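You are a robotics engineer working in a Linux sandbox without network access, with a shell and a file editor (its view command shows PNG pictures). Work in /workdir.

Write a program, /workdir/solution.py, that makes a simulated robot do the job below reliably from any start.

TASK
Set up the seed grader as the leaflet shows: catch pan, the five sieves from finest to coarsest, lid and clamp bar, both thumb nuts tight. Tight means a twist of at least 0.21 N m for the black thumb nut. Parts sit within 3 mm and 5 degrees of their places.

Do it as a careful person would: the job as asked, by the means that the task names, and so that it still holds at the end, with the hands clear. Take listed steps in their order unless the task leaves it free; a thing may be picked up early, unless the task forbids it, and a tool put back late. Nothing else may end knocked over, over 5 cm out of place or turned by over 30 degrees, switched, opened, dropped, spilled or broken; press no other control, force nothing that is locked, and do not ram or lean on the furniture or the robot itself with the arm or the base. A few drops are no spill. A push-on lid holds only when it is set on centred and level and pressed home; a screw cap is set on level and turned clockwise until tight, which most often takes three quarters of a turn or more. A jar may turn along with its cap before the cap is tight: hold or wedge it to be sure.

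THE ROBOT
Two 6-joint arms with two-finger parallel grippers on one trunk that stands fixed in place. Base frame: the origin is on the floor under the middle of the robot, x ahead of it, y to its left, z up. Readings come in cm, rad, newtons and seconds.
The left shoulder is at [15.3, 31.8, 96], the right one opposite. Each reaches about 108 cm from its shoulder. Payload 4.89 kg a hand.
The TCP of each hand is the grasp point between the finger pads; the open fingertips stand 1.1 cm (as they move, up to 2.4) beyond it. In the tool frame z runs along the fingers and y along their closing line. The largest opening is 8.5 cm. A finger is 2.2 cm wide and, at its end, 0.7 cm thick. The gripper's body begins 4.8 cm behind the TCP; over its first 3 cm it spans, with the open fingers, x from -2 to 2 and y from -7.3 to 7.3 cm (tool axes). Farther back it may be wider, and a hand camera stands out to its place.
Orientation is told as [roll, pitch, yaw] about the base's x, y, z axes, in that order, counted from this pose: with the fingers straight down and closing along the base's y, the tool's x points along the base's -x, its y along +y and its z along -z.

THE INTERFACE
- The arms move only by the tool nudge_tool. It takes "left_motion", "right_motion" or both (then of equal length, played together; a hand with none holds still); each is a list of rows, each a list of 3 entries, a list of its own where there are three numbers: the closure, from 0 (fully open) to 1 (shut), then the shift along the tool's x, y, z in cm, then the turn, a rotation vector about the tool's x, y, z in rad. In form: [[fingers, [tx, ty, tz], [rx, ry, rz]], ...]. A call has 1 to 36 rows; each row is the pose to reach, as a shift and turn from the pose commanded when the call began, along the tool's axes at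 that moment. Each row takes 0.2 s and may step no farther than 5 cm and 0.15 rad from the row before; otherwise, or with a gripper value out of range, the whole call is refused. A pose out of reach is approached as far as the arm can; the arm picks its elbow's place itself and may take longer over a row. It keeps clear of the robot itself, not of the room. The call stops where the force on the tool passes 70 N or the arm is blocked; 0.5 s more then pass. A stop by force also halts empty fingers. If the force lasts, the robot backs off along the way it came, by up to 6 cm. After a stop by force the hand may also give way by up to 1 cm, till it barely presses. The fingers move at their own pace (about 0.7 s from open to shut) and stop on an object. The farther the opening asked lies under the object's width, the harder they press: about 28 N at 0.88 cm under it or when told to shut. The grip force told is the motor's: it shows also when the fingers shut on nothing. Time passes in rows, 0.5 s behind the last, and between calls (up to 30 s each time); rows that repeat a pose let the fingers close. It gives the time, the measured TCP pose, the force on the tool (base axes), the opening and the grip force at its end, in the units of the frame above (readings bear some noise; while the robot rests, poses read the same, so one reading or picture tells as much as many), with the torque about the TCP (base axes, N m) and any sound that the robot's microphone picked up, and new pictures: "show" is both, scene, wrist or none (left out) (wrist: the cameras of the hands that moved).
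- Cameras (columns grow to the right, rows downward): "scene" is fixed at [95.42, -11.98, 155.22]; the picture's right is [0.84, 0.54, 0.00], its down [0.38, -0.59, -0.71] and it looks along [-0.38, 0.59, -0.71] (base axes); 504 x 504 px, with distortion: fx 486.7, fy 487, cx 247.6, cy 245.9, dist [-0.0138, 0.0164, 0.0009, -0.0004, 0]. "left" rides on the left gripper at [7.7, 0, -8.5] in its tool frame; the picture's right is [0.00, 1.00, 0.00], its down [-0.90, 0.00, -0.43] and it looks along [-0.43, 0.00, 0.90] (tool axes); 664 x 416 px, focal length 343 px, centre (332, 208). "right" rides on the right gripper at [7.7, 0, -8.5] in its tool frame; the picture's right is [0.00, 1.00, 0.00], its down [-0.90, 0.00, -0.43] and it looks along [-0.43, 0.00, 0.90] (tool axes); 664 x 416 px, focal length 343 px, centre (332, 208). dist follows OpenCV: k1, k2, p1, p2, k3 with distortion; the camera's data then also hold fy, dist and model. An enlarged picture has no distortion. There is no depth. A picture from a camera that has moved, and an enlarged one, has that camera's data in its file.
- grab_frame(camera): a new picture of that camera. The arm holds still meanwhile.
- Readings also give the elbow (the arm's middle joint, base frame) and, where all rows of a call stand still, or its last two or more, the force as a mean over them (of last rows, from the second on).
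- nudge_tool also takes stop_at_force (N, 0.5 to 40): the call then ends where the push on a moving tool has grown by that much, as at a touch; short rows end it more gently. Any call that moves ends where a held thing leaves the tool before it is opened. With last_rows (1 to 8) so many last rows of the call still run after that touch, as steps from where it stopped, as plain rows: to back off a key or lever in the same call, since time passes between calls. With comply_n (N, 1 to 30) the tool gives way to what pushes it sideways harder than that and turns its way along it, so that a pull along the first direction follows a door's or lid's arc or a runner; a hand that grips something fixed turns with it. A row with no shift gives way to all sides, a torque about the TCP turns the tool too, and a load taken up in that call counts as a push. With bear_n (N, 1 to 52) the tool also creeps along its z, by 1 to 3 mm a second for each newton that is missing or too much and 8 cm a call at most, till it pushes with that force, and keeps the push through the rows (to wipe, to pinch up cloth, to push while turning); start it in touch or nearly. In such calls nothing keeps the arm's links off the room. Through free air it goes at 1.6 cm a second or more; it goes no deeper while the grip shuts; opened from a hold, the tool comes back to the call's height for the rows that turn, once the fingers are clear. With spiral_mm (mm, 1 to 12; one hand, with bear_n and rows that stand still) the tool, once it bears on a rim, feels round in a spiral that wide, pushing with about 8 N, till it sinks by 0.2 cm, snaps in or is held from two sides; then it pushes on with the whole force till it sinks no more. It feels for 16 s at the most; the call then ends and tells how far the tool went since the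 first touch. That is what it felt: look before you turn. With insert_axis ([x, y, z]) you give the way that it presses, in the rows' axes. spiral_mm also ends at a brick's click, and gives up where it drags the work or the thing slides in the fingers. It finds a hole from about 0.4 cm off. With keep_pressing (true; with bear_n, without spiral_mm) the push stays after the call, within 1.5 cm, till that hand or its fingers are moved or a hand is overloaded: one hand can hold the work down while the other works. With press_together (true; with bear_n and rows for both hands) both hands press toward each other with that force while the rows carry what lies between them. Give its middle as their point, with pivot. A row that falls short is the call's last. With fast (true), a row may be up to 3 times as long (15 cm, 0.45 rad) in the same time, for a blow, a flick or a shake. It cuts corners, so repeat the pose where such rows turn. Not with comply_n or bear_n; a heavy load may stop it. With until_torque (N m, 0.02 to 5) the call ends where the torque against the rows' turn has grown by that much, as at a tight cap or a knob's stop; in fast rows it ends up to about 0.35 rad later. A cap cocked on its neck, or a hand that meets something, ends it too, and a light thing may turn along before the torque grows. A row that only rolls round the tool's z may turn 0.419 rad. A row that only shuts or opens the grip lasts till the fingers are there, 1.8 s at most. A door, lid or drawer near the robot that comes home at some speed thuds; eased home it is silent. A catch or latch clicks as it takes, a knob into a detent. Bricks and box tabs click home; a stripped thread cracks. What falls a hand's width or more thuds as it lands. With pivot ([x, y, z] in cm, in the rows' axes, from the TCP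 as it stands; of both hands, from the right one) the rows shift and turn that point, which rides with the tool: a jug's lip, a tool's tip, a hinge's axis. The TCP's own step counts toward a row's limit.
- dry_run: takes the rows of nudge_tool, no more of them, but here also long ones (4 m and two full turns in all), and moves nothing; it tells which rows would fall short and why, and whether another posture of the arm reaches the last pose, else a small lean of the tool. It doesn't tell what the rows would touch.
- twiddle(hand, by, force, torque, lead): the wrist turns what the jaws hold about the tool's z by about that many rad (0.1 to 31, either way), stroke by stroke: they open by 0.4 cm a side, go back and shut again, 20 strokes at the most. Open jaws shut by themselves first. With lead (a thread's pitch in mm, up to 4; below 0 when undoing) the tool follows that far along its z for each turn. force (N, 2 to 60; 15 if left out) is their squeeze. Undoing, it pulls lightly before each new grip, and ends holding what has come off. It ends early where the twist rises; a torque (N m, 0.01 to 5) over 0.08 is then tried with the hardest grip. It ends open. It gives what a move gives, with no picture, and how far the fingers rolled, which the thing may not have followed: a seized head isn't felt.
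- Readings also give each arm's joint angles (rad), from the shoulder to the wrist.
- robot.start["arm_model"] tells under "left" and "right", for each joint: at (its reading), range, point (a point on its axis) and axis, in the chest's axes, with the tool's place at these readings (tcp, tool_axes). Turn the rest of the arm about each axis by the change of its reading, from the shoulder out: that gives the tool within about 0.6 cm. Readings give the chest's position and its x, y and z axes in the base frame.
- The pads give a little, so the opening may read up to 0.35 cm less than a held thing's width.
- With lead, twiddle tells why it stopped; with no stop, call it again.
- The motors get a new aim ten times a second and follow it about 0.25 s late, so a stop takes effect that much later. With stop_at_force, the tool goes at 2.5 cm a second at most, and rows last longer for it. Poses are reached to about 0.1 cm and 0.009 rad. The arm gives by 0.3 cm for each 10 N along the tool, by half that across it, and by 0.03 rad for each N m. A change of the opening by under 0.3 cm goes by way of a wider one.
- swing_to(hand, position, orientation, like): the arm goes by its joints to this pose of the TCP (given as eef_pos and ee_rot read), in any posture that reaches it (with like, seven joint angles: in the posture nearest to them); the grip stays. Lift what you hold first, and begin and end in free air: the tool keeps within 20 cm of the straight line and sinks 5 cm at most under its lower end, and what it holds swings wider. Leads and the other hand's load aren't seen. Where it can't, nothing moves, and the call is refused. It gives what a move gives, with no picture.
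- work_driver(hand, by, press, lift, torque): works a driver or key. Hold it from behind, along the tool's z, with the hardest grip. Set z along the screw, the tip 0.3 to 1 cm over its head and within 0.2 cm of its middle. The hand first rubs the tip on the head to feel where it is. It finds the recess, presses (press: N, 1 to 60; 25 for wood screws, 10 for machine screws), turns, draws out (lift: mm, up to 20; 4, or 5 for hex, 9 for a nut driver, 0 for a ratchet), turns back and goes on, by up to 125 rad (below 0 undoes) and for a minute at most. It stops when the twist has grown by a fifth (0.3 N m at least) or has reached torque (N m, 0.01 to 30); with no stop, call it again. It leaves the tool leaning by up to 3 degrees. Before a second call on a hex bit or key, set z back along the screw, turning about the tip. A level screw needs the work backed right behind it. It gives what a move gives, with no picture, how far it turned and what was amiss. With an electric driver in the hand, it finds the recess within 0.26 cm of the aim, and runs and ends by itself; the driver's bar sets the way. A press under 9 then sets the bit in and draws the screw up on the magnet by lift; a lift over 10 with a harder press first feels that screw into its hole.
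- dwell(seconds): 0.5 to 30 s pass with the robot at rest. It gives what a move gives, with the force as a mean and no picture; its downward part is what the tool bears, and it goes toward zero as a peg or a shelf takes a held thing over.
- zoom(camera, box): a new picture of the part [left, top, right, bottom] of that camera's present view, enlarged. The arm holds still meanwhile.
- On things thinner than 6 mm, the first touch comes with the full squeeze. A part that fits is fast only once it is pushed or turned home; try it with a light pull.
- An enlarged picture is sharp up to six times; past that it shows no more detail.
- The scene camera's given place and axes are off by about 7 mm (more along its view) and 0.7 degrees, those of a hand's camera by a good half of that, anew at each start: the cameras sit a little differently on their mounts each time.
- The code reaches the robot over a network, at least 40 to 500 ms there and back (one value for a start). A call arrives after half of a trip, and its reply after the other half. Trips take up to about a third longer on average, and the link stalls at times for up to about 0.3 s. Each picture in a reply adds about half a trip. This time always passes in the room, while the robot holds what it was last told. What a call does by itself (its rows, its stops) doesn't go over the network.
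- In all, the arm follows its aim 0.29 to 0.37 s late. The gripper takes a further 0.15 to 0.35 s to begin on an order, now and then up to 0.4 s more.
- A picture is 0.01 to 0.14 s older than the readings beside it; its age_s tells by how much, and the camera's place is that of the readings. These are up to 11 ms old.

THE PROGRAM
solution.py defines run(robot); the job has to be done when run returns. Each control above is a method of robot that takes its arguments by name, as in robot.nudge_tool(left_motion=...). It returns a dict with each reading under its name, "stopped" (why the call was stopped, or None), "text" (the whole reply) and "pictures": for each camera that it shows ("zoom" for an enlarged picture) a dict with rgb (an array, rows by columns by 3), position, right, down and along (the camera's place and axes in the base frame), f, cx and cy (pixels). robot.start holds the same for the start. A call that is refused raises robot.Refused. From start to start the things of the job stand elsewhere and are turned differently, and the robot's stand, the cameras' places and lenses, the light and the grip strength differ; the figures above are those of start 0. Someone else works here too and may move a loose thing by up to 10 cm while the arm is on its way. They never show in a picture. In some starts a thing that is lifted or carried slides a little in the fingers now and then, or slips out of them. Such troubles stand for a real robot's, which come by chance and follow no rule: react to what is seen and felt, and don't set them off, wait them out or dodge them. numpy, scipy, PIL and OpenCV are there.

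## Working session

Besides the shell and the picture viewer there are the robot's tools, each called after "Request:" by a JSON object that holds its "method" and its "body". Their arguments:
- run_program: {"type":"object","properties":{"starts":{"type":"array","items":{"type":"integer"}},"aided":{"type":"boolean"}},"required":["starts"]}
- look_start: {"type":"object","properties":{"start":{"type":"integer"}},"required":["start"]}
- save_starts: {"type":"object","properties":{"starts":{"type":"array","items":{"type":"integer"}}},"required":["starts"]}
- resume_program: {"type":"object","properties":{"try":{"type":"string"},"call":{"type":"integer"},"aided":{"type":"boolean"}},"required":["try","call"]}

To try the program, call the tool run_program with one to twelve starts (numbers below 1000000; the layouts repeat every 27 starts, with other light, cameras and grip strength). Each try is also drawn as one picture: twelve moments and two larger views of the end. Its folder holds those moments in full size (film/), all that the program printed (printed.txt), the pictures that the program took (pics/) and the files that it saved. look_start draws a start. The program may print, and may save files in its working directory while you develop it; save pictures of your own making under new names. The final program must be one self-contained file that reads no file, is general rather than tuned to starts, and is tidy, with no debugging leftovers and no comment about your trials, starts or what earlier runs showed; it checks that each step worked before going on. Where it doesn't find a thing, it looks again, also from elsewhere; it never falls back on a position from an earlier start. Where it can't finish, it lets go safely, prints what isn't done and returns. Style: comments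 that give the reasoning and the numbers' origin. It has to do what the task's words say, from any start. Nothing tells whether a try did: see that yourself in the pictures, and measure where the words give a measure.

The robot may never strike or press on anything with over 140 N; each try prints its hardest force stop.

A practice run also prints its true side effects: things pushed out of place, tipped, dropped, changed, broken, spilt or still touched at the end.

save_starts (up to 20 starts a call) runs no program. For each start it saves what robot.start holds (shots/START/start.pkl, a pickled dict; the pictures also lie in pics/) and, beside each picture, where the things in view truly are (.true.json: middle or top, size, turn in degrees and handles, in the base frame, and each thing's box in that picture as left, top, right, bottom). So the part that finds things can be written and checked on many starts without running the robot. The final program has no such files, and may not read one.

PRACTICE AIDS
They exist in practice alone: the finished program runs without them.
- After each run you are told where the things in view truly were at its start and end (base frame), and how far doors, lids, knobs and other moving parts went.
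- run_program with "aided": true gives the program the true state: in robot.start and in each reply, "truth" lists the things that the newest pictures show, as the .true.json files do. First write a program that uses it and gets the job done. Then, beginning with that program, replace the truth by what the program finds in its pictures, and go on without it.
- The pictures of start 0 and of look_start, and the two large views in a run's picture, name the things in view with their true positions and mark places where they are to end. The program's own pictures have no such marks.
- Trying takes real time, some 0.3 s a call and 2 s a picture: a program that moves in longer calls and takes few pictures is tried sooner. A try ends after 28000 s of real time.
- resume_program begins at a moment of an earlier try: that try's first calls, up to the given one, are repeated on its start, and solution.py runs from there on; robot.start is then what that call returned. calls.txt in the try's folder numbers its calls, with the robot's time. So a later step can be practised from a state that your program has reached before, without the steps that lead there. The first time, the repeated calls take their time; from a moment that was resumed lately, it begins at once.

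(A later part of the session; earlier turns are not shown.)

```bash
cd /workdir && cat src/80_job*
```

```text
# ------------------------------------------------------------------------------------------
# The job
# ------------------------------------------------------------------------------------------
TOUCH = 4.0                     # a push that tells of contact; the readings' noise is under 1 N
BUMP = 7.0                      # a push that ends a move on which nothing should be met
SEATED = 0.28                   # a part that isn't home stands 0.6 cm or more too high
LEAD = 0.125 / (2 * np.pi)      # cm to the rad, of the rods' M8 thread
TIGHT = 0.21                    # N m, as the task asks
CHATTER = 0.06                  # N m by which the wrist's readings scatter on a tight nut
NOTCH = 0.05                    # rad between two readings: a rise of 0.04 N m
PATIENCE = 6                    # mishaps with one part before the job is given up


def trial_offset(count, spacing, turnable):
    """A change of pose to feel for a hole: a sunflower spiral covers the ground evenly."""
    radius = spacing * np.sqrt(count)
    turn = turnable * min(radius, 0.12) / ROD_OFFSET * np.sin(1.7 * count)
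    return np.append(radius * heading(2.4 * count), (0, 0, turn))


def axis_of_turn(before, after):
    """The point (x, y) about which the hand has swung from one pose to the other.

    A nut gripped off its middle leads the hand round its rod.  A short swing says little about
    that; the 0.3 then keeps the answer near the hand.
    """
    swing = np.exp(1j * (after[5] - before[5]))
    arm = complex(*(after - before)[:2]) * np.conj(swing - 1) / (abs(swing - 1) ** 2 + 0.3)
    return after[:2] - ((arm * swing).real, (arm * swing).imag)


def surely_tight(twists):
    """Whether the mean of the last four twists tops what is asked by twice its own error."""
    return len(twists) >= 4 and np.mean(twists[-4:]) > TIGHT + CHATTER


class Job:
    def __init__(self, robot):
        self.robot = robot
        self.hands = {side: Hand(robot, side) for side in SIDES}
        self.bench = Bench()
        self.eyes = Eyes(robot, self.hands, self.bench)
        self.sides = []             # the hands whose cameras have been measured well
        self.lost = {}              # name: where to look for a part that has to be found anew
        self.taken_from = None      # the place of the part that was lifted last
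        self.tight = set()          # the nuts that have been felt to be tight

    def travel(self, hand, goal):
        """Takes the hand to a pose: quickly in the open, with care near things.

        A load is looked at after each leg.  If it has slid, the way ends there with False.
        """
        room, tool = self.bench.room(), hand.balls()

        def clearance(poses):
            return room.clearance(hand.side, poses, tool)

        def along_leg(corner):
            return clearance(np.vstack([hand.aim, between(hand.aim, corner, 0.7, 0.04)]))

        def toll(points):
            return self.bench.carrying_toll(shape_of(hand.load.name), points) if hand.load else 1.0

        goal = np.append(goal[:5], posture(hand.side, goal).yaw)
        length, direct = norm((goal - hand.aim) * POSE_WEIGHTS), along_leg(goal)
        if length < 0.3:
            corners = []
        elif length < 4 and direct.min() > 0.8 * min(direct[[0, -1]]):
            corners = [goal]
        else:
            leaving, arriving = way_out(clearance, hand.aim), way_out(clearance, goal)
            way = leaving and arriving and find_way(hand.side, clearance, leaving[-1],
                                                    arriving[-1], toll)
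            if not way:
                raise Trouble(f'the {hand.side} hand finds no free way to {goal[:3].round(1)}')
            corners = leaving[1:] + way + arriving[-2::-1]
        for corner in corners:
            start = hand.aim
            if along_leg(corner).min() > FREE - 0.2:
                hand.glide(corner)
            elif hand.creep(corner, BUMP):
                hand.creep(start, BUMP)
                raise Trouble(f'the {hand.side} hand touched something on its way')
            if hand.load and self.eyes.load_has_slid(hand):
                return False
        return True

    def park(self, sides=SIDES):
        for side in sides:
            if norm(self.hands[side].aim - parking(side)) > 1:
                self.travel(self.hands[side], parking(side))

    def use(self, side):
        """Gives that hand, with the other one out of its way."""
        self.park([other for other in SIDES if other != side])
        return self.hands[side]

    def views_of(self, side, target, distance, lowest, count):
        """Takes the hand from one viewpoint to the next, giving its view from each."""
        poses = viewpoints(self.bench.room(), side, target, distance, lowest, count)
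        for pose in sorted(poses, key=lambda pose: abs(pose[5] - self.hands[side].aim[5])):
            self.travel(self.use(side), pose)
            yield self.eyes.view(side)

    def views_round(self, target, distance, lowest, count):
        """Views of a place from several sides, by the nearer hand and then by the other."""
        for side in sorted(self.sides, key=lambda side: norm(self.hands[side].aim[:3] - target)):
            yield from self.views_of(side, target, distance, lowest, count)

    def survey(self):
        """Looks the bench over with all cameras, finds the things and measures the mounts.

        Views from far and near and from all sides tell a shifted camera from a turned one.  A
        hand that can't get near the stand lacks them, and is left out of the work.
        """
        bench, views, found = self.bench, [], []

        def look(more):
            count = len(views)
            for view in more:
                views.append(view)
                found.extend(identify(view))
            stands = best_agreed([seen for what, seen in found if what == 'stand'])
            if stands:
                bench.stand = place_of(stands[0])
            return len(views) - count

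        self.park()
        middle = spot_in_view(self.eyes.view('scene'))[0]
        look(self.eyes.scene_views())
        self.sides, close_by = [], (21, ROD_TOP + 6, 3)
        middle = bench.stand.at if bench.stand else middle
        for side in sorted(SIDES, key=lambda side: norm(shoulder(side) - middle)):
            middle = bench.stand.at if bench.stand else middle
            if self.sides and not viewpoints(bench.room(), side, middle + 19 * UP, *close_by):
                continue
            self.hands[side].fingers(FULL_GAP)
            ahead = unit(middle * (1, 1, 0))
            for way in (1, -1):
                target = middle - 8 * ahead + way * 18 * SIDES[side] * np.cross(UP, ahead)
                look(self.views_of(side, target, 48, ROD_TOP + 10, 1))
            if bench.stand and look(self.views_of(side, bench.stand.at + 19 * UP, *close_by)):
                self.sides.append(side)
        if not self.sides or 'stand' not in dict(found):
            raise Trouble('the stand is nowhere to be seen within reach')
        self.eyes.take_stock(views, found)

    def look_again(self):
        """Looks what has become of the things after a mishap."""
        self.park()
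        for view in self.eyes.scene_views():
            self.eyes.notice(view)
        for name in list(self.lost):
            self.recover(name)
        if self.bench.fitted:
            self.inspect(list(self.bench.fitted)[-1])

    def search(self, name):
        """Looks for a part where it was last, then all round the stand; gives middle and axes.

        A single picture is only a hint, since it can't tell whether the part is upside down.
        """
        bench = self.bench
        targets = [self.lost[name], *(bench.stand.at + 22 * heading(np.arange(8) * np.pi / 4)),
                   *(bench.stand.at + 42 * heading(np.arange(12) * np.pi / 6))]
        targets[1:] = [target for target in targets[1:] if bench.inset(target) > -15]
        hints = []
        while targets:
            hint = bench.loose.pop(name, None)
            if hint and all(norm(hint.at - old) > 4 for old in hints):
                hints.append(hint.at)
                targets.insert(0, hint.at)
            target = np.append(targets.pop(0)[:2], TABLE)
            views = list(islice(self.views_round(target + 3 * UP, 32, ROD_TOP + 5, 3), 3))
            found = views and locate(views, name, target, bench)
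            if found:
                return found
            for view in views:
                self.eyes.notice(view)
        raise Trouble(f'the {name} is nowhere to be seen')

    def recover(self, name):
        """Finds a lost part and, if it has tipped over, sets it upright on the bench."""
        bench, shape = self.bench, shape_of(name)
        for _ in range(5):
            middle, axes = self.search(name)
            # It is entered as an upright part that reaches as high.
            at = self.lost[name] = middle + (half_height(shape, axes) - shape.height) * UP
            bench.loose[name] = Place(at, bearing(axes[:, 0]))
            if axes[2, 2] > 0.9 and at[2] < TABLE + 0.55:
                at[2] = TABLE
            elif axes[2, 2] > 0.9 and norm(at - bench.seat(name).at) < 0.45:    # it fell home
                bench.fitted[name] = PARTS[name].level
                del bench.loose[name]
            else:
                self.set_upright(name, middle, axes)
                continue
            del self.lost[name]
            return
        raise Trouble(f'the {name} does not come to stand upright')

    def set_upright(self, name, middle, axes):
        """Takes a part that has tipped over and puts it down, turned up as far as can be."""
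        side, pose, shape = self.bench.plan_righting(name, middle, axes, self.sides)
        hand, above = self.use(side), shifted(pose, clear_lift(name, axes) * UP)
        self.travel(hand, above)
        pose[5] = above[5] = hand.aim[5]
        if self.shut_on(hand, shape, pose):
            # The pads have squared it up, and left it tilted about their closing line.
            lean = np.arctan2(axes[:, 2] @ heading(pose[5]), axes[2, 2])
            axes = Rotation.from_euler('yz', (lean, pose[5])).as_matrix()
            hand.note_load(name, middle - shape_of(name).height / 2 * axes[:, 2], axes)
        self.lift(hand, name, above)
        self.put_back(hand)

    def approach(self, name, relay_cost):
        """Brings a hand over the part, once more if it finds that the part has been moved."""
        bench, place = self.bench, self.bench.stand
        for _ in range(6):
            if name not in bench.loose:
                break
            grip, spot = bench.plan(name, self.sides, relay_cost)
            hand, place = self.use(grip.side), bench.loose[name]
            site = bench.site_for(name, spot)
            pose = bench.site_on_bench(name, place).pose(grip, site.pose(grip, hand.aim[5])[5])
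            self.travel(hand, shifted(pose, LOOK_LIFT * UP))
            hand.fingers(open_gap(site.shape))
            if name not in self.eyes.notice(self.eyes.view(hand.side)):
                del bench.loose[name]
            elif norm(bench.loose[name].at - place.at) < 0.7:
                pose = bench.site_on_bench(name, bench.loose[name]).pose(grip, pose[5])
                self.travel(hand, shifted(pose, LOOK_LIFT * UP))
                return grip, spot, pose
        self.lost[name] = place.at
        raise Trouble(f'the {name} is not in sight')

    def shut_on(self, hand, shape, pose):
        """Lowers the open fingers round a part and shuts them; tells whether they have it."""
        hand.fingers(open_gap(shape))
        if hand.creep(pose, TOUCH):
            return False
        hand.fingers(shape.width - SQUEEZE)
        return abs(hand.gap - shape.width) < 0.35

    def lift(self, hand, name, above):
        """Rises with the part, or with open fingers if they haven't got it."""
        if hand.load:
            self.taken_from = self.bench.loose.pop(name)
        else:
            hand.fingers(hand.gap + SPARE_GAP)
            self.lost[name] = self.bench.loose[name].at
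        if hand.creep(above, BUMP):
            raise Trouble(f'the hand caught on something as it rose from the {name}\'s place')
        if not hand.load:
            raise Trouble(f'the fingers did not get round the {name}')

    def grasp(self, hand, name, pose):
        if self.shut_on(hand, shape_of(name), pose):
            self.eyes.take_in_hand(hand, name, self.bench.loose[name])
        self.lift(hand, name, shifted(pose, LOOK_LIFT * UP))

    def drag(self, hand, name, pose, spot):
        """Takes the part to the spot just above the bench; the next look shows if it came along.

        The canted pads tip it, which brings its edge 0.3 cm down.
        """
        end = shifted(pose, spot.at - self.bench.loose[name].at)
        held = self.shut_on(hand, shape_of(name), pose) and not any(
            hand.creep(shifted(corner, 0.6 * UP), BUMP) for corner in (pose, end))
        if held:
            hand.creep(shifted(end, 0.3 * UP), TOUCH)
        hand.fingers(open_gap(shape_of(name)))
        hand.creep(shifted(hand.aim, LOOK_LIFT * UP), BUMP)
        if not held:
            raise Trouble(f'the {name} could not be drawn into the open')

    def set_down(self, hand, site):
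        """Carries the load to its site and lets it go there, once it has gone all the way down."""
        name, shape = hand.load.name, site.shape
        for _ in range(10):
            self.eyes.load_has_slid(hand)
            grip = hand.grip()
            # With over a third of their hold gone, the pads aren't trusted for more than a step.
            if (grip.height - grip_height(shape, grip.pitch) > 0.36 * (shape.height - shape.low)
                    and norm((hand.aim[:3] - site.place.at)[:2]) > 7):
                break
            home = hand.bringing(site.place.at, site.pose(grip, hand.aim[5])[5])
            if (self.travel(hand, shifted(home, site.lifts[1] * UP))
                    and self.feel_home(hand, home, site.depth)):
                return self.let_go(hand)
        raise Trouble(f'the {name} has slid too far in the fingers')

    def feel_home(self, hand, home, depth):
        """Lowers the load to `home`, where it sits `depth` deep in a rim or on a rod.

        The bar's holes leave less play than the arm's error, so where the load stands up, it is
        lifted a little and tried close by.  Rubbing it about would drag the stand along.  If it
        has slid in the fingers meanwhile, it is taken up again, and the answer is False.
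        """
        name, start = hand.load.name, hand.aim
        middle, spacing, count = home, 0.075, 0
        hand.creep(shifted(home, (depth + HOVER / 2) * UP), TOUCH, 0.25)
        for _ in range(90):
            hand.creep_to_height(home[2] - 0.4, TOUCH, 0.12)
            height = hand.pose[2] - home[2]
            if abs(height) < SEATED:
                return True
            if self.eyes.load_has_slid(hand):
                hand.creep_to_height(start[2], 2 * BUMP)
                return False
            if not 0 < height < depth + 0.4:
                break
            count = count % 20 + 1
            if height < depth - 0.4:    # it has gone in part of the way: go on finely from here
                middle, spacing, count, depth = hand.aim, 0.025, 1, height
            trial = middle + trial_offset(count, spacing, shape_of(name) is BAR)
            trial[2] = hand.aim[2] + 0.3
            hand.creep(trial, TOUCH, 0.12)
            # Where the rods push back, the middle lies that way, by as much as the arm gives.
            middle = middle + (*0.02 * hand.read('force')[:2], 0, 0, 0, 0.03 * hand.twist())
            hand.ease()
        hand.creep_to_height(start[2], 2 * BUMP)
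        raise Trouble(f'the {name} stops {height:.1f} cm above its place')

    def let_go(self, hand):
        width, hand.load = hand.load.width, None
        hand.ease()
        hand.fingers(width + SPARE_GAP)

    def put_back(self, hand):
        """Puts the load on the bench close by, to be looked at and taken anew."""
        name, bench, grip = hand.load.name, self.bench, hand.landing()
        sites = [bench.site_on_bench(name, spot, 12)
                 for spot in (self.taken_from, *bench.free_spots(name)) if spot.at[2] == TABLE]
        if not sites:
            raise Trouble(f'there is no room to put the {name} down')
        site = max(sites, key=lambda site: min(site.rate([grip])[0], 0.8)
                   - 0.01 * norm(site.place.at - hand.aim[:3]))
        for _ in range(10):
            pose = site.pose(hand.landing(), hand.aim[5])
            if self.travel(hand, shifted(pose, 2 * HOVER * UP)):
                hand.creep_to_height(pose[2] - HOVER, TOUCH, 0.15)
                self.let_go(hand)
                bench.loose[name], self.lost[name] = site.place, site.place.at
                hand.creep_to_height(pose[2] + LOOK_LIFT, BUMP)
                return
        raise Trouble(f'the {name} keeps sliding in the fingers')

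    def inspect(self, name):
        """Looks whether a part is on its seat; if not, it has to be sought."""
        bench, seat = self.bench, self.bench.seat(name)
        views = self.views_round(np.append(bench.stand.at[:2], seat.at[2]), 21, ROD_TOP + 6, 4)
        if not any(self.eyes.shows_seated(view, name) for view in views):
            if bench.fitted[name] == PARTS[name].level:     # else it is a nut on its thread
                bench.loose[name], self.lost[name] = seat, seat.at
                del bench.fitted[name]
            raise Trouble(f'the {name} does not show on its seat')

    def fit_part(self, name):
        """Takes a part to its seat, by way of spots on the bench if it has to be held anew."""
        bench = self.bench
        for relay_cost in (0.25, 0.6, 1.0, 2.0):
            grip, spot, pose = self.approach(name, relay_cost)
            hand = self.hands[grip.side]
            if grip.cant:
                self.drag(hand, name, pose, spot)
            else:
                self.grasp(hand, name, pose)
                self.set_down(hand, bench.site_for(name, spot))
            if spot is None:
                bench.fitted[name] = PARTS[name].level
                return self.inspect(name)
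            bench.loose[name] = spot
        raise Trouble(f'no grip on the {name} suits its seat')

    def tighten(self, name):
        """Runs a nut down its thread, stroke by stroke, till the wrist feels that it is tight.

        The hand has to lean to reach the rods, so it can't just roll: it swings round the rod.
        """
        bench, site = self.bench, self.bench.site_on_stand(name)
        grips = grips_for(NUT, self.sides)
        grip = grips[site.rate(grips).argmax()]
        hand, (start, angle) = self.use(grip.side), site.stroke(grip)
        above, twists = shifted(start, site.lifts[1] * UP), []
        self.travel(hand, above)
        hand.fingers(open_gap(NUT))
        while not surely_tight(twists):
            if bench.fitted[name] < NUT_HOME - 0.35 or len(twists) > 40:
                raise Trouble(f'the {name} does not get tight')
            if not hand.creep(start, BUMP, 0.2, 0.12):
                hand.fingers(0)
            if abs(hand.gap - NUT.width) > 0.35:
                hand.fingers(open_gap(NUT))
                hand.creep_to_height(above[2], 2 * BUMP)
                raise Trouble(f'the fingers did not get round the {name}')
            hand.ease()
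            # 0.06 cm down is a push of 2 N, which makes the thread take.
            held, begin = hand.pose, np.append(hand.aim[:2], start[2:]) - (0, 0, 0.06, 0, 0, 0)
            end = begin - (0, 0, LEAD * angle, 0, 0, angle)
            stiff = hand.play(between(begin, end, 1, 0.1), until_torque=0.25)
            sunk, axis = LEAD * (held[5] - hand.pose[5]), axis_of_turn(held, hand.pose)
            bench.fitted[name] -= sunk
            start = np.array([*axis, start[2] - sunk, *start[3:]])
            # The twist builds up over half a radian, and can only be read at rest.  The pads slip
            # on the lobes at 0.35 to 0.5 N m, so the thread can't be overdone.
            while stiff and hand.aim[5] > end[5] + 3 * NOTCH and not surely_tight(twists):
                hand.play([hand.aim - (0, 0, 0, 0, 0, NOTCH)] * 3)
                twists.append(hand.twist())
            if surely_tight(twists):        # and a little more, for good measure
                hand.play([hand.aim - (0, 0, 0, 0, 0, count * NOTCH) for count in (1, 2, 2)])
            hand.fingers(open_gap(NUT))
        if bench.fitted[name] > NUT_HOME + SEATED:
            raise Trouble(f'the {name} jams before it is down on the bar')
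        self.tight.add(name)
        self.inspect(name)

    def steps_left(self):
        return ([(self.fit_part, name) for name in PARTS if name not in self.bench.fitted]
                + [(self.tighten, name) for name in NUTS if name not in self.tight])

    def work(self):
        """Goes through the steps.  After a mishap the bench is looked over afresh."""
        for side, hand in self.hands.items():
            hand.glide(parking(side))
        mishaps = 0
        while self.steps_left() and mishaps < PATIENCE:
            try:
                for hand in self.hands.values():
                    if hand.load:
                        self.put_back(hand)
                if not self.eyes.mounts or (mishaps == 3 and not self.bench.fitted):
                    self.survey()
                elif mishaps:
                    self.look_again()
                step, name = self.steps_left()[0]
                step(name)
                mishaps = 0
            except (Trouble, self.robot.Refused) as trouble:
                print(f'Mishap: {trouble}.')
                mishaps += 1
                if isinstance(trouble, Slip):
                    self.lost[trouble.name] = trouble.at

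    def leave(self):
        """Stands down whatever is still held, clears the hands and says how far the job got."""
        for side, hand in self.hands.items():
            try:
                if hand.load:
                    self.put_back(hand)
                self.park([side])
            except (Trouble, self.robot.Refused) as trouble:
                print(f'Mishap: {trouble}.')
                with suppress(Trouble):
                    if hand.load:
                        hand.creep_to_height(TABLE, TOUCH)
                        self.let_go(hand)
                hand.creep_to_height(parking(side)[2], BUMP)
        for step, name in self.steps_left():
            print(f'Not done: the {name} is not {"tight" if step == self.tighten else "in place"}.')
        if not self.steps_left():
            print('The grader is set up and both nuts are tight.')


def run(robot):
    job = Job(robot)
    try:
        job.work()
    finally:
        job.leave()
```

```bash
cd /workdir && cat src/50_see* src/60_find*
```

```text
# ------------------------------------------------------------------------------------------
# Measuring in pictures: the known edges of a part are laid onto the edges that a picture shows
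# ------------------------------------------------------------------------------------------
class View:
    """A picture without distortion, its camera, and what the robot hides of it."""

    def __init__(self, camera, picture, body, mount):
        self.camera, self.rgb = camera, np.asarray(picture['rgb'], np.uint8)
        # cx and cy count from the picture's corner, OpenCV from the first pixel's middle.
        self.f, self.centre = picture['f'], np.array([picture['cx'], picture['cy']]) - 0.5
        self.given = np.array([picture[key] for key in ('position', 'right', 'down', 'along')])
        self.body = body
        self.remount(mount)

    def remount(self, mount):
        """Corrects the camera's given place by a shift and a turn in its own axes."""
        self.eye = self.given[0] + mount[:3] @ self.given[1:]
        self.axes = turned(mount[3:]).T @ self.given[1:]
        self.cover = None

    def hide(self, more):
        """Counts more balls among what blocks the view."""
        self.body, self.cover = np.vstack([self.body, *more]), None

    def depth(self, points):
        return np.maximum((points - self.eye) @ self.axes[2], 0.1)

    def project(self, points):
        across = (points - self.eye) @ self.axes[:2].T
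        return self.centre + self.f * across / self.depth(points)[..., None]

    def rays(self, pixels):
        return unit((pixels - self.centre) / self.f @ self.axes[:2] + self.axes[2])

    def covered(self):
        """For each pixel, the depth of what blocks the view there; 1000 where nothing does."""
        if self.cover is None:
            self.cover = np.full(self.rgb.shape[:2], 1e3, np.float32)
            depth = self.depth(self.body[:, :3])
            rim = heading(np.arange(12) * np.pi / 6) @ self.axes
            for ball, far in sorted(zip(self.body, depth), key=lambda pair: -pair[1]):
                if far > ball[3] + 1:
                    outline = self.project(ball[:3] + (ball[3] + 0.15) * rim)
                    cv2.fillConvexPoly(self.cover, outline.astype(np.int32), far - ball[3])
        return self.cover

    def shows(self, points):
        """Which of the points lie in the picture and not behind the robot."""
        pixels = np.array(self.project(points), np.float32, ndmin=3)
        cover = cv2.remap(self.covered(), pixels, None, cv2.INTER_NEAREST)
        return cover.reshape(points.shape[:-1]) > self.depth(points)

    def sample(self, pixels, blur=0.0):
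        """The colours at a table of pixels, from the picture blurred by about that many."""
        picture = blurred(self, max(round(2 * np.log2(max(blur, 0.1))), -2))
        return cv2.remap(picture, np.float32(pixels), None, cv2.INTER_LINEAR,
                         borderMode=cv2.BORDER_REPLICATE)


@lru_cache(maxsize=10)
def blurred(view, level):
    """The picture in linear light, where an edge lies at the middle of its slope."""
    linear = cv2.LUT(view.rgb, np.linspace(0, 1, 256, dtype=np.float32) ** 2.2)
    return cv2.GaussianBlur(linear, None, 2 ** (level / 2))


def circle(radius, height, count, x=0.0):
    """An edge, as rows of a point and the way it runs there: anticlockwise seen from above."""
    angles = (np.arange(count) + 0.5) * 2 * np.pi / count
    return np.stack([radius * heading(angles) + (x, 0, height), heading(angles + np.pi / 2)], 1)


def line(start, end, count):
    points = np.linspace(start, end, 2 * count + 1)[1::2]
    return np.stack([points, np.tile(unit(np.subtract(end, start)), (count, 1))], 1)


def oblong(half, height, counts):
    corners = [(sx * half[0], sy * half[1], height)
               for sx, sy in ((-1, -1), (1, -1), (1, 1), (-1, 1), (-1, -1))]
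    return np.vstack([line(corners[i], corners[i + 1], counts[i % 2]) for i in range(4)])


def facing(edge, eye, sign=1):
    """That part of an edge whose wall faces the eye, or with sign -1 faces away."""
    return edge[sign * dot(np.cross(edge[:, 1], UP), eye - edge[:, 0]) > 0]


def rounded(core, radius, eye):
    """The outline of a rod or a rounded edge, given its core."""
    aside = unit(np.cross(core[:, 1], eye - core[:, 0]))
    return np.stack([core[:, 0] + radius * aside, core[:, 1]], 1)


def edges_of(shape, eye):
    """The edges of a part that show from `eye`, both in the part's own frame."""
    if shape is BAR:                    # top face and holes; upside down it is the same
        return [oblong(np.subtract(BAR_HALF, 0.03), 1.2, (24, 8)),
                circle(0.5, 1.2, 16, -ROD_OFFSET), circle(0.5, 1.2, 16, ROD_OFFSET)]
    if shape is STAND:                  # the pan's ring, the base's rounded edges, the rods
        core = np.subtract(BASE_HALF, 0.45)
        edges = [circle(3.63, 5.0, 48), circle(4.3, 5.0, 48),
                 rounded(facing(oblong(core, 3.95, (16, 10)), eye, -1), 0.45, eye),
                 rounded(facing(oblong(core, 0.45, (16, 10)), eye), 0.45, eye)]
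        for x in (-ROD_OFFSET, ROD_OFFSET):
            edges += [rounded(line((x, 0, a), (x, 0, b), 8), ROD_RADIUS, eye)
                      for a, b in ((12.0, 22.0), (22.0, 12.0))]
            edges += [circle(0.33, ROD_TOP - TABLE, 12, x)]
        return edges
    if eye[2] < shape.height:           # from below: the foot, and the wall's near edges
        foot = {DISH: (3.55, 3.15), LID: (3.55,), NUT: (0.9, 0.42)}[shape]
        radius, top = {DISH: (3.9, 3.2), LID: (3.9, 0.8), NUT: (1.5, 1.8)}[shape]
        return [*(circle(ring, 0.0, 36) for ring in foot), circle(radius, 0.6, 60),
                facing(circle(radius, top, 60), eye)]
    if shape is DISH:                   # the rim's two edges, and the wall's lower one
        return [circle(3.87, 3.2, 60), circle(3.67, 3.2, 48), facing(circle(3.9, 0.6, 36), eye)]
    if shape is LID:                    # the plate, and the knob's outline
        return [circle(3.9, 0.8, 60), facing(circle(1.38, 2.3, 36), eye, -1),
                facing(circle(1.4, 0.9, 36), eye)]
    return [circle(1.4, 1.9, 36), circle(0.42, 1.9, 20), facing(circle(1.5, 0.6, 20), eye)]


# A part's place and axes as one picture has them.  support: how well the picture bears the
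# edges out, 0 for clutter and near 1 at best; points, normals, pixels: the edges as found.
Sighting = namedtuple('Sighting', 'at axes support view points normals pixels')

# Steps in hue count double: shadows, wood grain and wire mesh change only the brightness.
COLOUR_AXES = np.float32([[1, 1, 1], [2.4, -2.4, 0], [1.4, 1.4, -2.8]]).T / 3
FAINT = 0.06                    # a slope, as a share of the brightness, that counts as half an edge


def in_picture(view, points, ways):
    """The pixels of points on edges that run those ways, and the edges' normals there."""
    pixels = view.project(points)
    return pixels, unit(view.project(points + 0.01 * ways) - pixels)[..., ::-1] * (1, -1)


def trace(view, shape, at, axes):
    """The edge points in view: in the part's frame, as pixels, their normals, and their share."""
    edges = np.vstack(edges_of(shape, (view.eye - at) @ axes))
    seen = view.shows(at + edges[:, 0] @ axes.T)
    local, ways = edges[seen, 0], edges[seen, 1]
    return local, *in_picture(view, at + local @ axes.T, ways @ axes.T), seen.mean()


def slopes(view, pixels, normals, offsets, blur):
    """How steeply the colour changes across and along the edges, at offsets across them."""
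    centres = pixels[:, None] + offsets[:, None] * normals[:, None]
    across = max(blur, 0.6) * normals[:, None]
    along = 1.5 * across[..., ::-1] * (1, -1)
    a, b, c, d = (view.sample(centres + i * across + j * along, blur) @ COLOUR_AXES
                  for i in (-1, 1) for j in (-1, 1))
    brightness = (a + b + c + d)[..., 0].mean(1, keepdims=True) + 0.1
    return norm(a + b - c - d) / brightness, norm(a - b + c - d) / brightness / 1.5


def agreement(across, along):
    """1 on a clear edge that runs as it should, -1 on one that crosses it, 0 on none."""
    return (across ** 2 - along ** 2) / (across ** 2 + along ** 2 + FAINT ** 2)


def fit(view, shape, at, axes, freedoms):
    """Lays a part's edges onto the picture; None if too little of it is in view.

    Each of `freedoms` is a shift and a turn by which the part may lie off `at` and `axes`, either
    way.  All their combinations are tried on ever finer grids, since the nearest edge is often
    the wrong one; least squares then give the last fraction of a pixel.
    """
    freedoms = np.array(freedoms, float)
    trials = grid(*[np.linspace(-1, 1, 13)] * len(freedoms))
    gone, span = np.zeros(len(freedoms)), np.inf        # span: pixels searched either way
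    while True:
        local, pixels, normals, share = trace(view, shape, at, axes)
        if share < (0.3 if shape is STAND else 0.45):       # a stack hides the stand's ring
            return None
        arms = local @ axes.T
        rates = np.stack([dot(view.project(at + arms + 0.01 * (way[:3] + np.cross(way[3:], arms)))
                              - pixels, normals) for way in freedoms], 1) / 0.01
        _, gains, mixes = np.linalg.svd(rates / np.sqrt(len(rates)), full_matrices=False)
        span = min(span / 3, gains[0])
        if span > 1.8:
            # What hardly shows, as a move along the line of sight, stays open till it does.
            moves = trials * (span / np.maximum(gains, span)) @ mixes
            moves = moves[abs(gone + moves).max(1) < 1.2]
            step = max(span / 12, 0.3)
            index = np.rint(moves @ rates.T / step).astype(int)
            most = abs(index).max()
            merit = agreement(*slopes(view, pixels, normals, step * np.arange(-most, most + 1),
                                      span / 9))
            move = moves[merit[np.arange(len(pixels)), index + most].sum(1).argmax()]
        else:
            offsets = np.linspace(-1.6, 1.6, 33)
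            across, along = slopes(view, pixels, normals, offsets, 0.7)
            peaks = np.arange(len(pixels)), across.argmax(1)
            found, merit = offsets[peaks[1]], agreement(across[peaks], along[peaks])
            good = (abs(found) < 1.55) & (merit > 0.3)
            move = np.zeros(len(freedoms))
            for _ in range(4):
                weighted = rates.T * good * merit / (1 + ((rates @ move - found) / 0.6) ** 2)
                move = np.linalg.solve(weighted @ rates + np.eye(len(move)), weighted @ found)
        gone = gone + move
        at, axes = at + move @ freedoms[:, :3], turned(move @ freedoms[:, 3:]) @ axes
        if span <= 1.8:
            support = (merit / (1 + (rates @ move - found) ** 4)).mean()
            return Sighting(at, axes, support, view, local[good], normals[good],
                            (pixels + found[:, None] * normals)[good])


def on_bench(shape, reach):
    """The freedoms of a part that lies flat, somewhere within `reach`."""
    ways = np.diag([reach, reach, 0, 0, 0, reach / 8])
    return ways[[0, 1, 5] if shape in (BAR, STAND) else [0, 1]]


def place_of(sighting):
    return Place(sighting.at, bearing(sighting.axes[:, 0]))


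def reconcile(sightings):
    """The cameras' mounts that make their pictures agree, and the places that follow.

    `sightings` lists, for each name, that thing as seen from different places.
    """
    views = {seen.view for row in sightings.values() for seen in row}
    cameras = sorted({view.camera for view in views})
    # The stated errors of the mounts: 0.7 cm and 0.7 degrees, a good half of that on a hand.
    errors = np.outer([1 if camera == 'scene' else 0.55 for camera in cameras],
                      np.repeat([0.7, 0.012], 3)).ravel()

    def unpack(values):
        places = [Place(np.array([x, y, TABLE]), yaw)
                  for x, y, yaw in values[len(errors):].reshape(-1, 3)]
        return dict(zip(cameras, values[:len(errors)].reshape(-1, 6))), dict(zip(sightings, places))

    def misfits(values):
        mounts, places = unpack(values)
        result = [values[:len(errors)] / errors]
        for view in views:
            view.remount(mounts[view.camera])
        for name, row in sightings.items():
            at, yaw = places[name]
            result.append([(yaw - place_of(row[0]).yaw) / 0.02])    # round parts show no yaw
            axes = turned(yaw * UP)
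            for seen in row:
                way = np.sign(seen.axes[:, 0] @ axes[:, 0])         # both ends look alike
                pixels = seen.view.project(at + seen.points * (way, way, 1) @ axes.T)
                result.append(dot(pixels - seen.pixels, seen.normals))
        return np.concatenate(result)

    values = np.concatenate([0 * errors] + [(*row[0].at[:2], place_of(row[0]).yaw)
                                            for row in sightings.values()])
    for pixels in (3.0, 0.4):           # misfits beyond these count for less
        values = least_squares(misfits, values, x_scale='jac', loss='soft_l1', f_scale=pixels,
                               max_nfev=10).x
    misfits(values)
    return unpack(values)


# ------------------------------------------------------------------------------------------
# Finding things in pictures
# ------------------------------------------------------------------------------------------
MAP_STEP = 0.25                 # cm to a pixel of the maps that are searched

# The support below which a sighting is clutter.  Shapes are sought in this order, as the
# stand's ring and the lid could pass for a dish, and the lid's knob for a nut.
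LEAST_SUPPORT = {STAND: 0.42, LID: 0.66, BAR: 0.57, DISH: 0.42, NUT: 0.58}
HUES = {'red sieve': 6, 'orange sieve': 25, 'yellow sieve': 45, 'green sieve': 117,
        'blue sieve': 217}
GREY = 0.27                     # steel that mirrors the bench stays below this saturation


def doubled(x, y):
    """A direction at twice its angle, so that it's all one which side of an edge is brighter."""
    return np.stack([x * x - y * y, 2 * x * y], -1)


def edge_field(picture):
    """The doubled normal of the edge at each pixel, of length 1 where there is a clear one."""
    colours = np.sqrt(picture) @ COLOUR_AXES
    dx, dy = cv2.Sobel(colours, -1, 1, 0), cv2.Sobel(colours, -1, 0, 1)
    return doubled(dx, dy).sum(2) / (dot(dx, dx) + dot(dy, dy) + 0.02)[..., None]


def likely_places(view, shape, middle, reach):
    """Places within `reach` of `middle` where the picture has edges like the part's top face.

    The picture is redrawn as a map at the height of that face, where its outline has the same
    size all over.
    """
    height = 0.8 if shape is LID else shape.height
    steps = np.arange(-reach - shape.radius, reach + shape.radius, MAP_STEP)
    points = grid(middle[0] + steps, middle[1] + steps, [middle[2] + height])
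    points = points.reshape(len(steps), len(steps), 3)
    blur = 0.4 * MAP_STEP * view.f / norm(view.eye - middle)
    field = edge_field(view.sample(view.project(points), blur)) * view.shows(points)[..., None]

    edges = np.vstack(edges_of(shape, 100 * UP))
    edges = edges[abs(edges[:, 0, 2] - height) < 0.1]
    size = int(shape.radius / MAP_STEP) + 2
    yaws = np.radians(np.arange(0, 180, 4 if shape is BAR else 180))
    matches = []
    for yaw in yaws:
        at, way = (edges @ turned(yaw * UP).T).transpose(1, 2, 0)
        cells = tuple(np.rint(at[:2] / MAP_STEP).astype(int) + size)
        kernel = np.zeros((2 * size + 1, 2 * size + 1, 2), np.float32)
        np.add.at(kernel, cells, doubled(-way[0], way[1]) / len(edges))    # x runs down the map
        matches.append(sum(cv2.filter2D(field[..., i], -1, kernel[..., i]) for i in (0, 1)))
    match, which = np.max(matches, 0), np.argmax(matches, 0)
    peaks = np.argwhere((match == cv2.dilate(match, np.ones((9, 9)))) & (match > 0.45))
    peaks = sorted(map(tuple, peaks), key=lambda cell: -match[cell])[:5 if shape is STAND else 14]
    turns = np.radians(np.arange(0, 180, 10 if shape is STAND else 180))
    return [Place(points[cell] - height * UP, yaws[which[cell]] + turn)
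            for cell in peaks for turn in turns]


def colour_of(seen, radius, height):
    """Median hue (degrees), saturation and brightness on a circle about a part's axis."""
    points = seen.at + circle(radius, height, 36)[:, 0] @ seen.axes.T
    points = points[seen.view.shows(points) | ~seen.view.shows(points).any()]
    colours = seen.view.sample(seen.view.project(points)[None])[0] ** (1 / 2.2) + 1e-3
    brightness = colours.max(1, keepdims=True)
    middle = np.median(colours / brightness, 0) * np.median(brightness)
    return cv2.cvtColor(np.float32([[middle]]), cv2.COLOR_RGB2HSV)[0, 0]


def kind_of(shape, seen, rigour=1.0):
    """What a sighting shows, if its edges and colours are right for that shape; else None."""
    if seen is None or seen.support < rigour * LEAST_SUPPORT[shape]:
        return None
    if shape is DISH:
        hue, saturation, _ = colour_of(seen, 3.7, 2.2)
        if saturation < GREY:
            return 'catch pan'
        return min(HUES, key=lambda name: abs(wrap(hue - HUES[name], 360)))
    from_below = (seen.view.eye - seen.at) @ seen.axes[:, 2] < shape.height
    if shape is LID:                    # a dark knob on a white plate
        plate, knob = colour_of(seen, 3.2, 0.8), colour_of(seen, 0.9, 2.4)
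        return 'lid' if plate[1] < GREY and (from_below or knob[2] < 0.88 * plate[2]) else None
    if shape is NUT and seen.axes[2, 2] < 0.5:      # tipped over, it shows its brass hub
        hub, body = colour_of(seen, 0.65, 0.1), colour_of(seen, 1.2, 1.2)
        return 'nut' if abs(hub[0] - 45) < 20 and hub[1] > body[1] + 0.18 else None
    if shape is NUT:                    # black, with a still darker hole
        hole, top = colour_of(seen, 0.15, 1.9), colour_of(seen, 1.0, 1.9)
        return 'nut' if top[1] < GREY and hole[2] < 0.7 * top[2] else None
    return 'clamp bar' if shape is BAR else 'stand'


def kind(name):
    """The two nuts look alike."""
    return 'nut' if name.endswith('nut') else name


def spot_in_view(view):
    """The middle of the part of the bench that a view takes in, and that part's radius."""
    ray = view.rays(np.array(view.rgb.shape[1::-1]) / 2)
    distance = (view.eye[2] - TABLE) / max(-ray[2], 0.3)
    middle = np.append((view.eye + distance * ray)[:2], TABLE)
    return middle, min(0.65 * distance * view.rgb.shape[1] / view.f, 45.0)


def confirm(view, name, place, reach):
    """The sighting of a thing near where it is known to lie, or None."""
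    shape = shape_of(name)
    seen = fit(view, shape, place.at, turned(place.yaw * UP), on_bench(shape, reach))
    return seen if kind_of(shape, seen, 0.75) == kind(name) else None


def identify(view):
    """Kind and sighting of each thing that the view shows on the bench."""
    found = []
    for shape in LEAST_SUPPORT:
        fits = [fit(view, shape, at, turned(yaw * UP), on_bench(shape, 0.7))
                for at, yaw in likely_places(view, shape, *spot_in_view(view))]
        for seen in sorted(filter(None, fits), key=lambda seen: -seen.support):
            what = kind_of(shape, seen)
            if what and not any(overlap(what, seen.at, other, place_of(sighting))
                                for other, sighting in found):
                found.append((what, seen))
    return found


def overlap(name, at, other, place):
    """Whether a thing at `at` would have its middle within another, or the other way round."""
    away = abs((at - place.at) @ turned(place.yaw * UP))[:2]
    if shape_of(other) in (BAR, STAND):
        return (away < (BAR_HALF if shape_of(other) is BAR else BASE_HALF)).all()
    return norm(away) < min(max(shape_of(name).radius, shape_of(other).radius), DISH.radius)


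def shape_of(name):
    return {'stand': STAND, 'nut': NUT}.get(name) or PARTS[name].shape


def printed_points(views):
    """Points well above the bench that two of the views share, triangulated from features."""
    sift, features = cv2.SIFT_create(contrastThreshold=0.02), []
    for view in views:
        keys, codes = sift.detectAndCompute(np.uint8(view.rgb.mean(2)), None)
        if len(keys) > 1:
            features.append((view.eye, view.rays(cv2.KeyPoint_convert(keys)), codes))
    points = []
    for (a, a_rays, a_codes), (b, b_rays, b_codes) in combinations(features, 2):
        for best, second in cv2.BFMatcher().knnMatch(a_codes, b_codes, k=2):
            u, v = a_rays[best.queryIdx], b_rays[best.trainIdx]
            if best.distance < 0.85 * second.distance and u @ v < 0.99 and norm(a - b) > 5:
                s, t = np.linalg.lstsq(np.column_stack([u, -v]), b - a, rcond=None)[0]
                # The cameras' directions are good to about a degree.
                if min(s, t) > 14 and norm(a + s * u - b - t * v) < 0.015 * max(s, t):
                    points.append((t * (a + s * u) + s * (b + t * v)) / (s + t))
    points = np.reshape(points, (-1, 3))
    return points[(points[:, 2] > TABLE + 2.5) & (points[:, 2] < TABLE + LEAFLET_HEIGHT)]


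def find_leaflet(views):
    """A box round the leaflet: the leaning sheet on which most of the points lie, or None."""
    points = printed_points(views) - TABLE * UP
    if len(points) < 25:
        return None
    best = (0,)
    for back in heading(np.radians(np.arange(360))):
        feet = points @ back - points[:, 2] * np.tan(LEAFLET_LEAN)
        votes = np.exp(-(feet - feet[:, None]) ** 2).sum(1)
        if votes.max() > best[0]:
            best = (votes.max(), back, feet, feet[votes.argmax()])
    votes, back, feet, foot = best
    if votes < 20:
        return None
    along, slope = np.cross(back, UP), np.cos(LEAFLET_LEAN) * UP + np.sin(LEAFLET_LEAN) * back
    origin, length = TABLE * UP + foot * back, LEAFLET_HEIGHT / np.cos(LEAFLET_LEAN)

    # Its sides are the two lines up the sheet, a width apart, that the views show best.
    step, evidence = 0.2, 0
    offsets = np.median(points[abs(feet - foot) < 1.2] @ along) + np.arange(-40, 40, step)
    lines = origin + offsets[:, None, None] * along + np.arange(1, length)[:, None] * slope
    for view in views:
        pixels, normals = (np.vstack(part) for part in in_picture(view, lines, slope))
        merit = agreement(*slopes(view, pixels, normals, np.zeros(1), 1.5))
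        merit = (merit.reshape(len(lines), -1) * view.shows(lines)).mean(1)
        evidence = evidence + cv2.dilate(merit, np.ones((5, 1)))[:, 0]
    apart = round(LEAFLET_WIDTH / step)
    sides = np.array([evidence[:-apart], evidence[apart:]])
    middle = offsets[(sides.min(0) + sides.mean(0)).argmax()] + LEAFLET_WIDTH / 2
    # The box reaches from 0.5 cm before the sheet to 14 cm behind it, where its prop stands.
    axes = np.column_stack([along, np.cross(slope, along), slope])
    return (origin + axes @ (middle, 6.75, length / 2), axes,
            (LEAFLET_WIDTH / 2 + 0.5, 7.25, length / 2 + 0.5))
```

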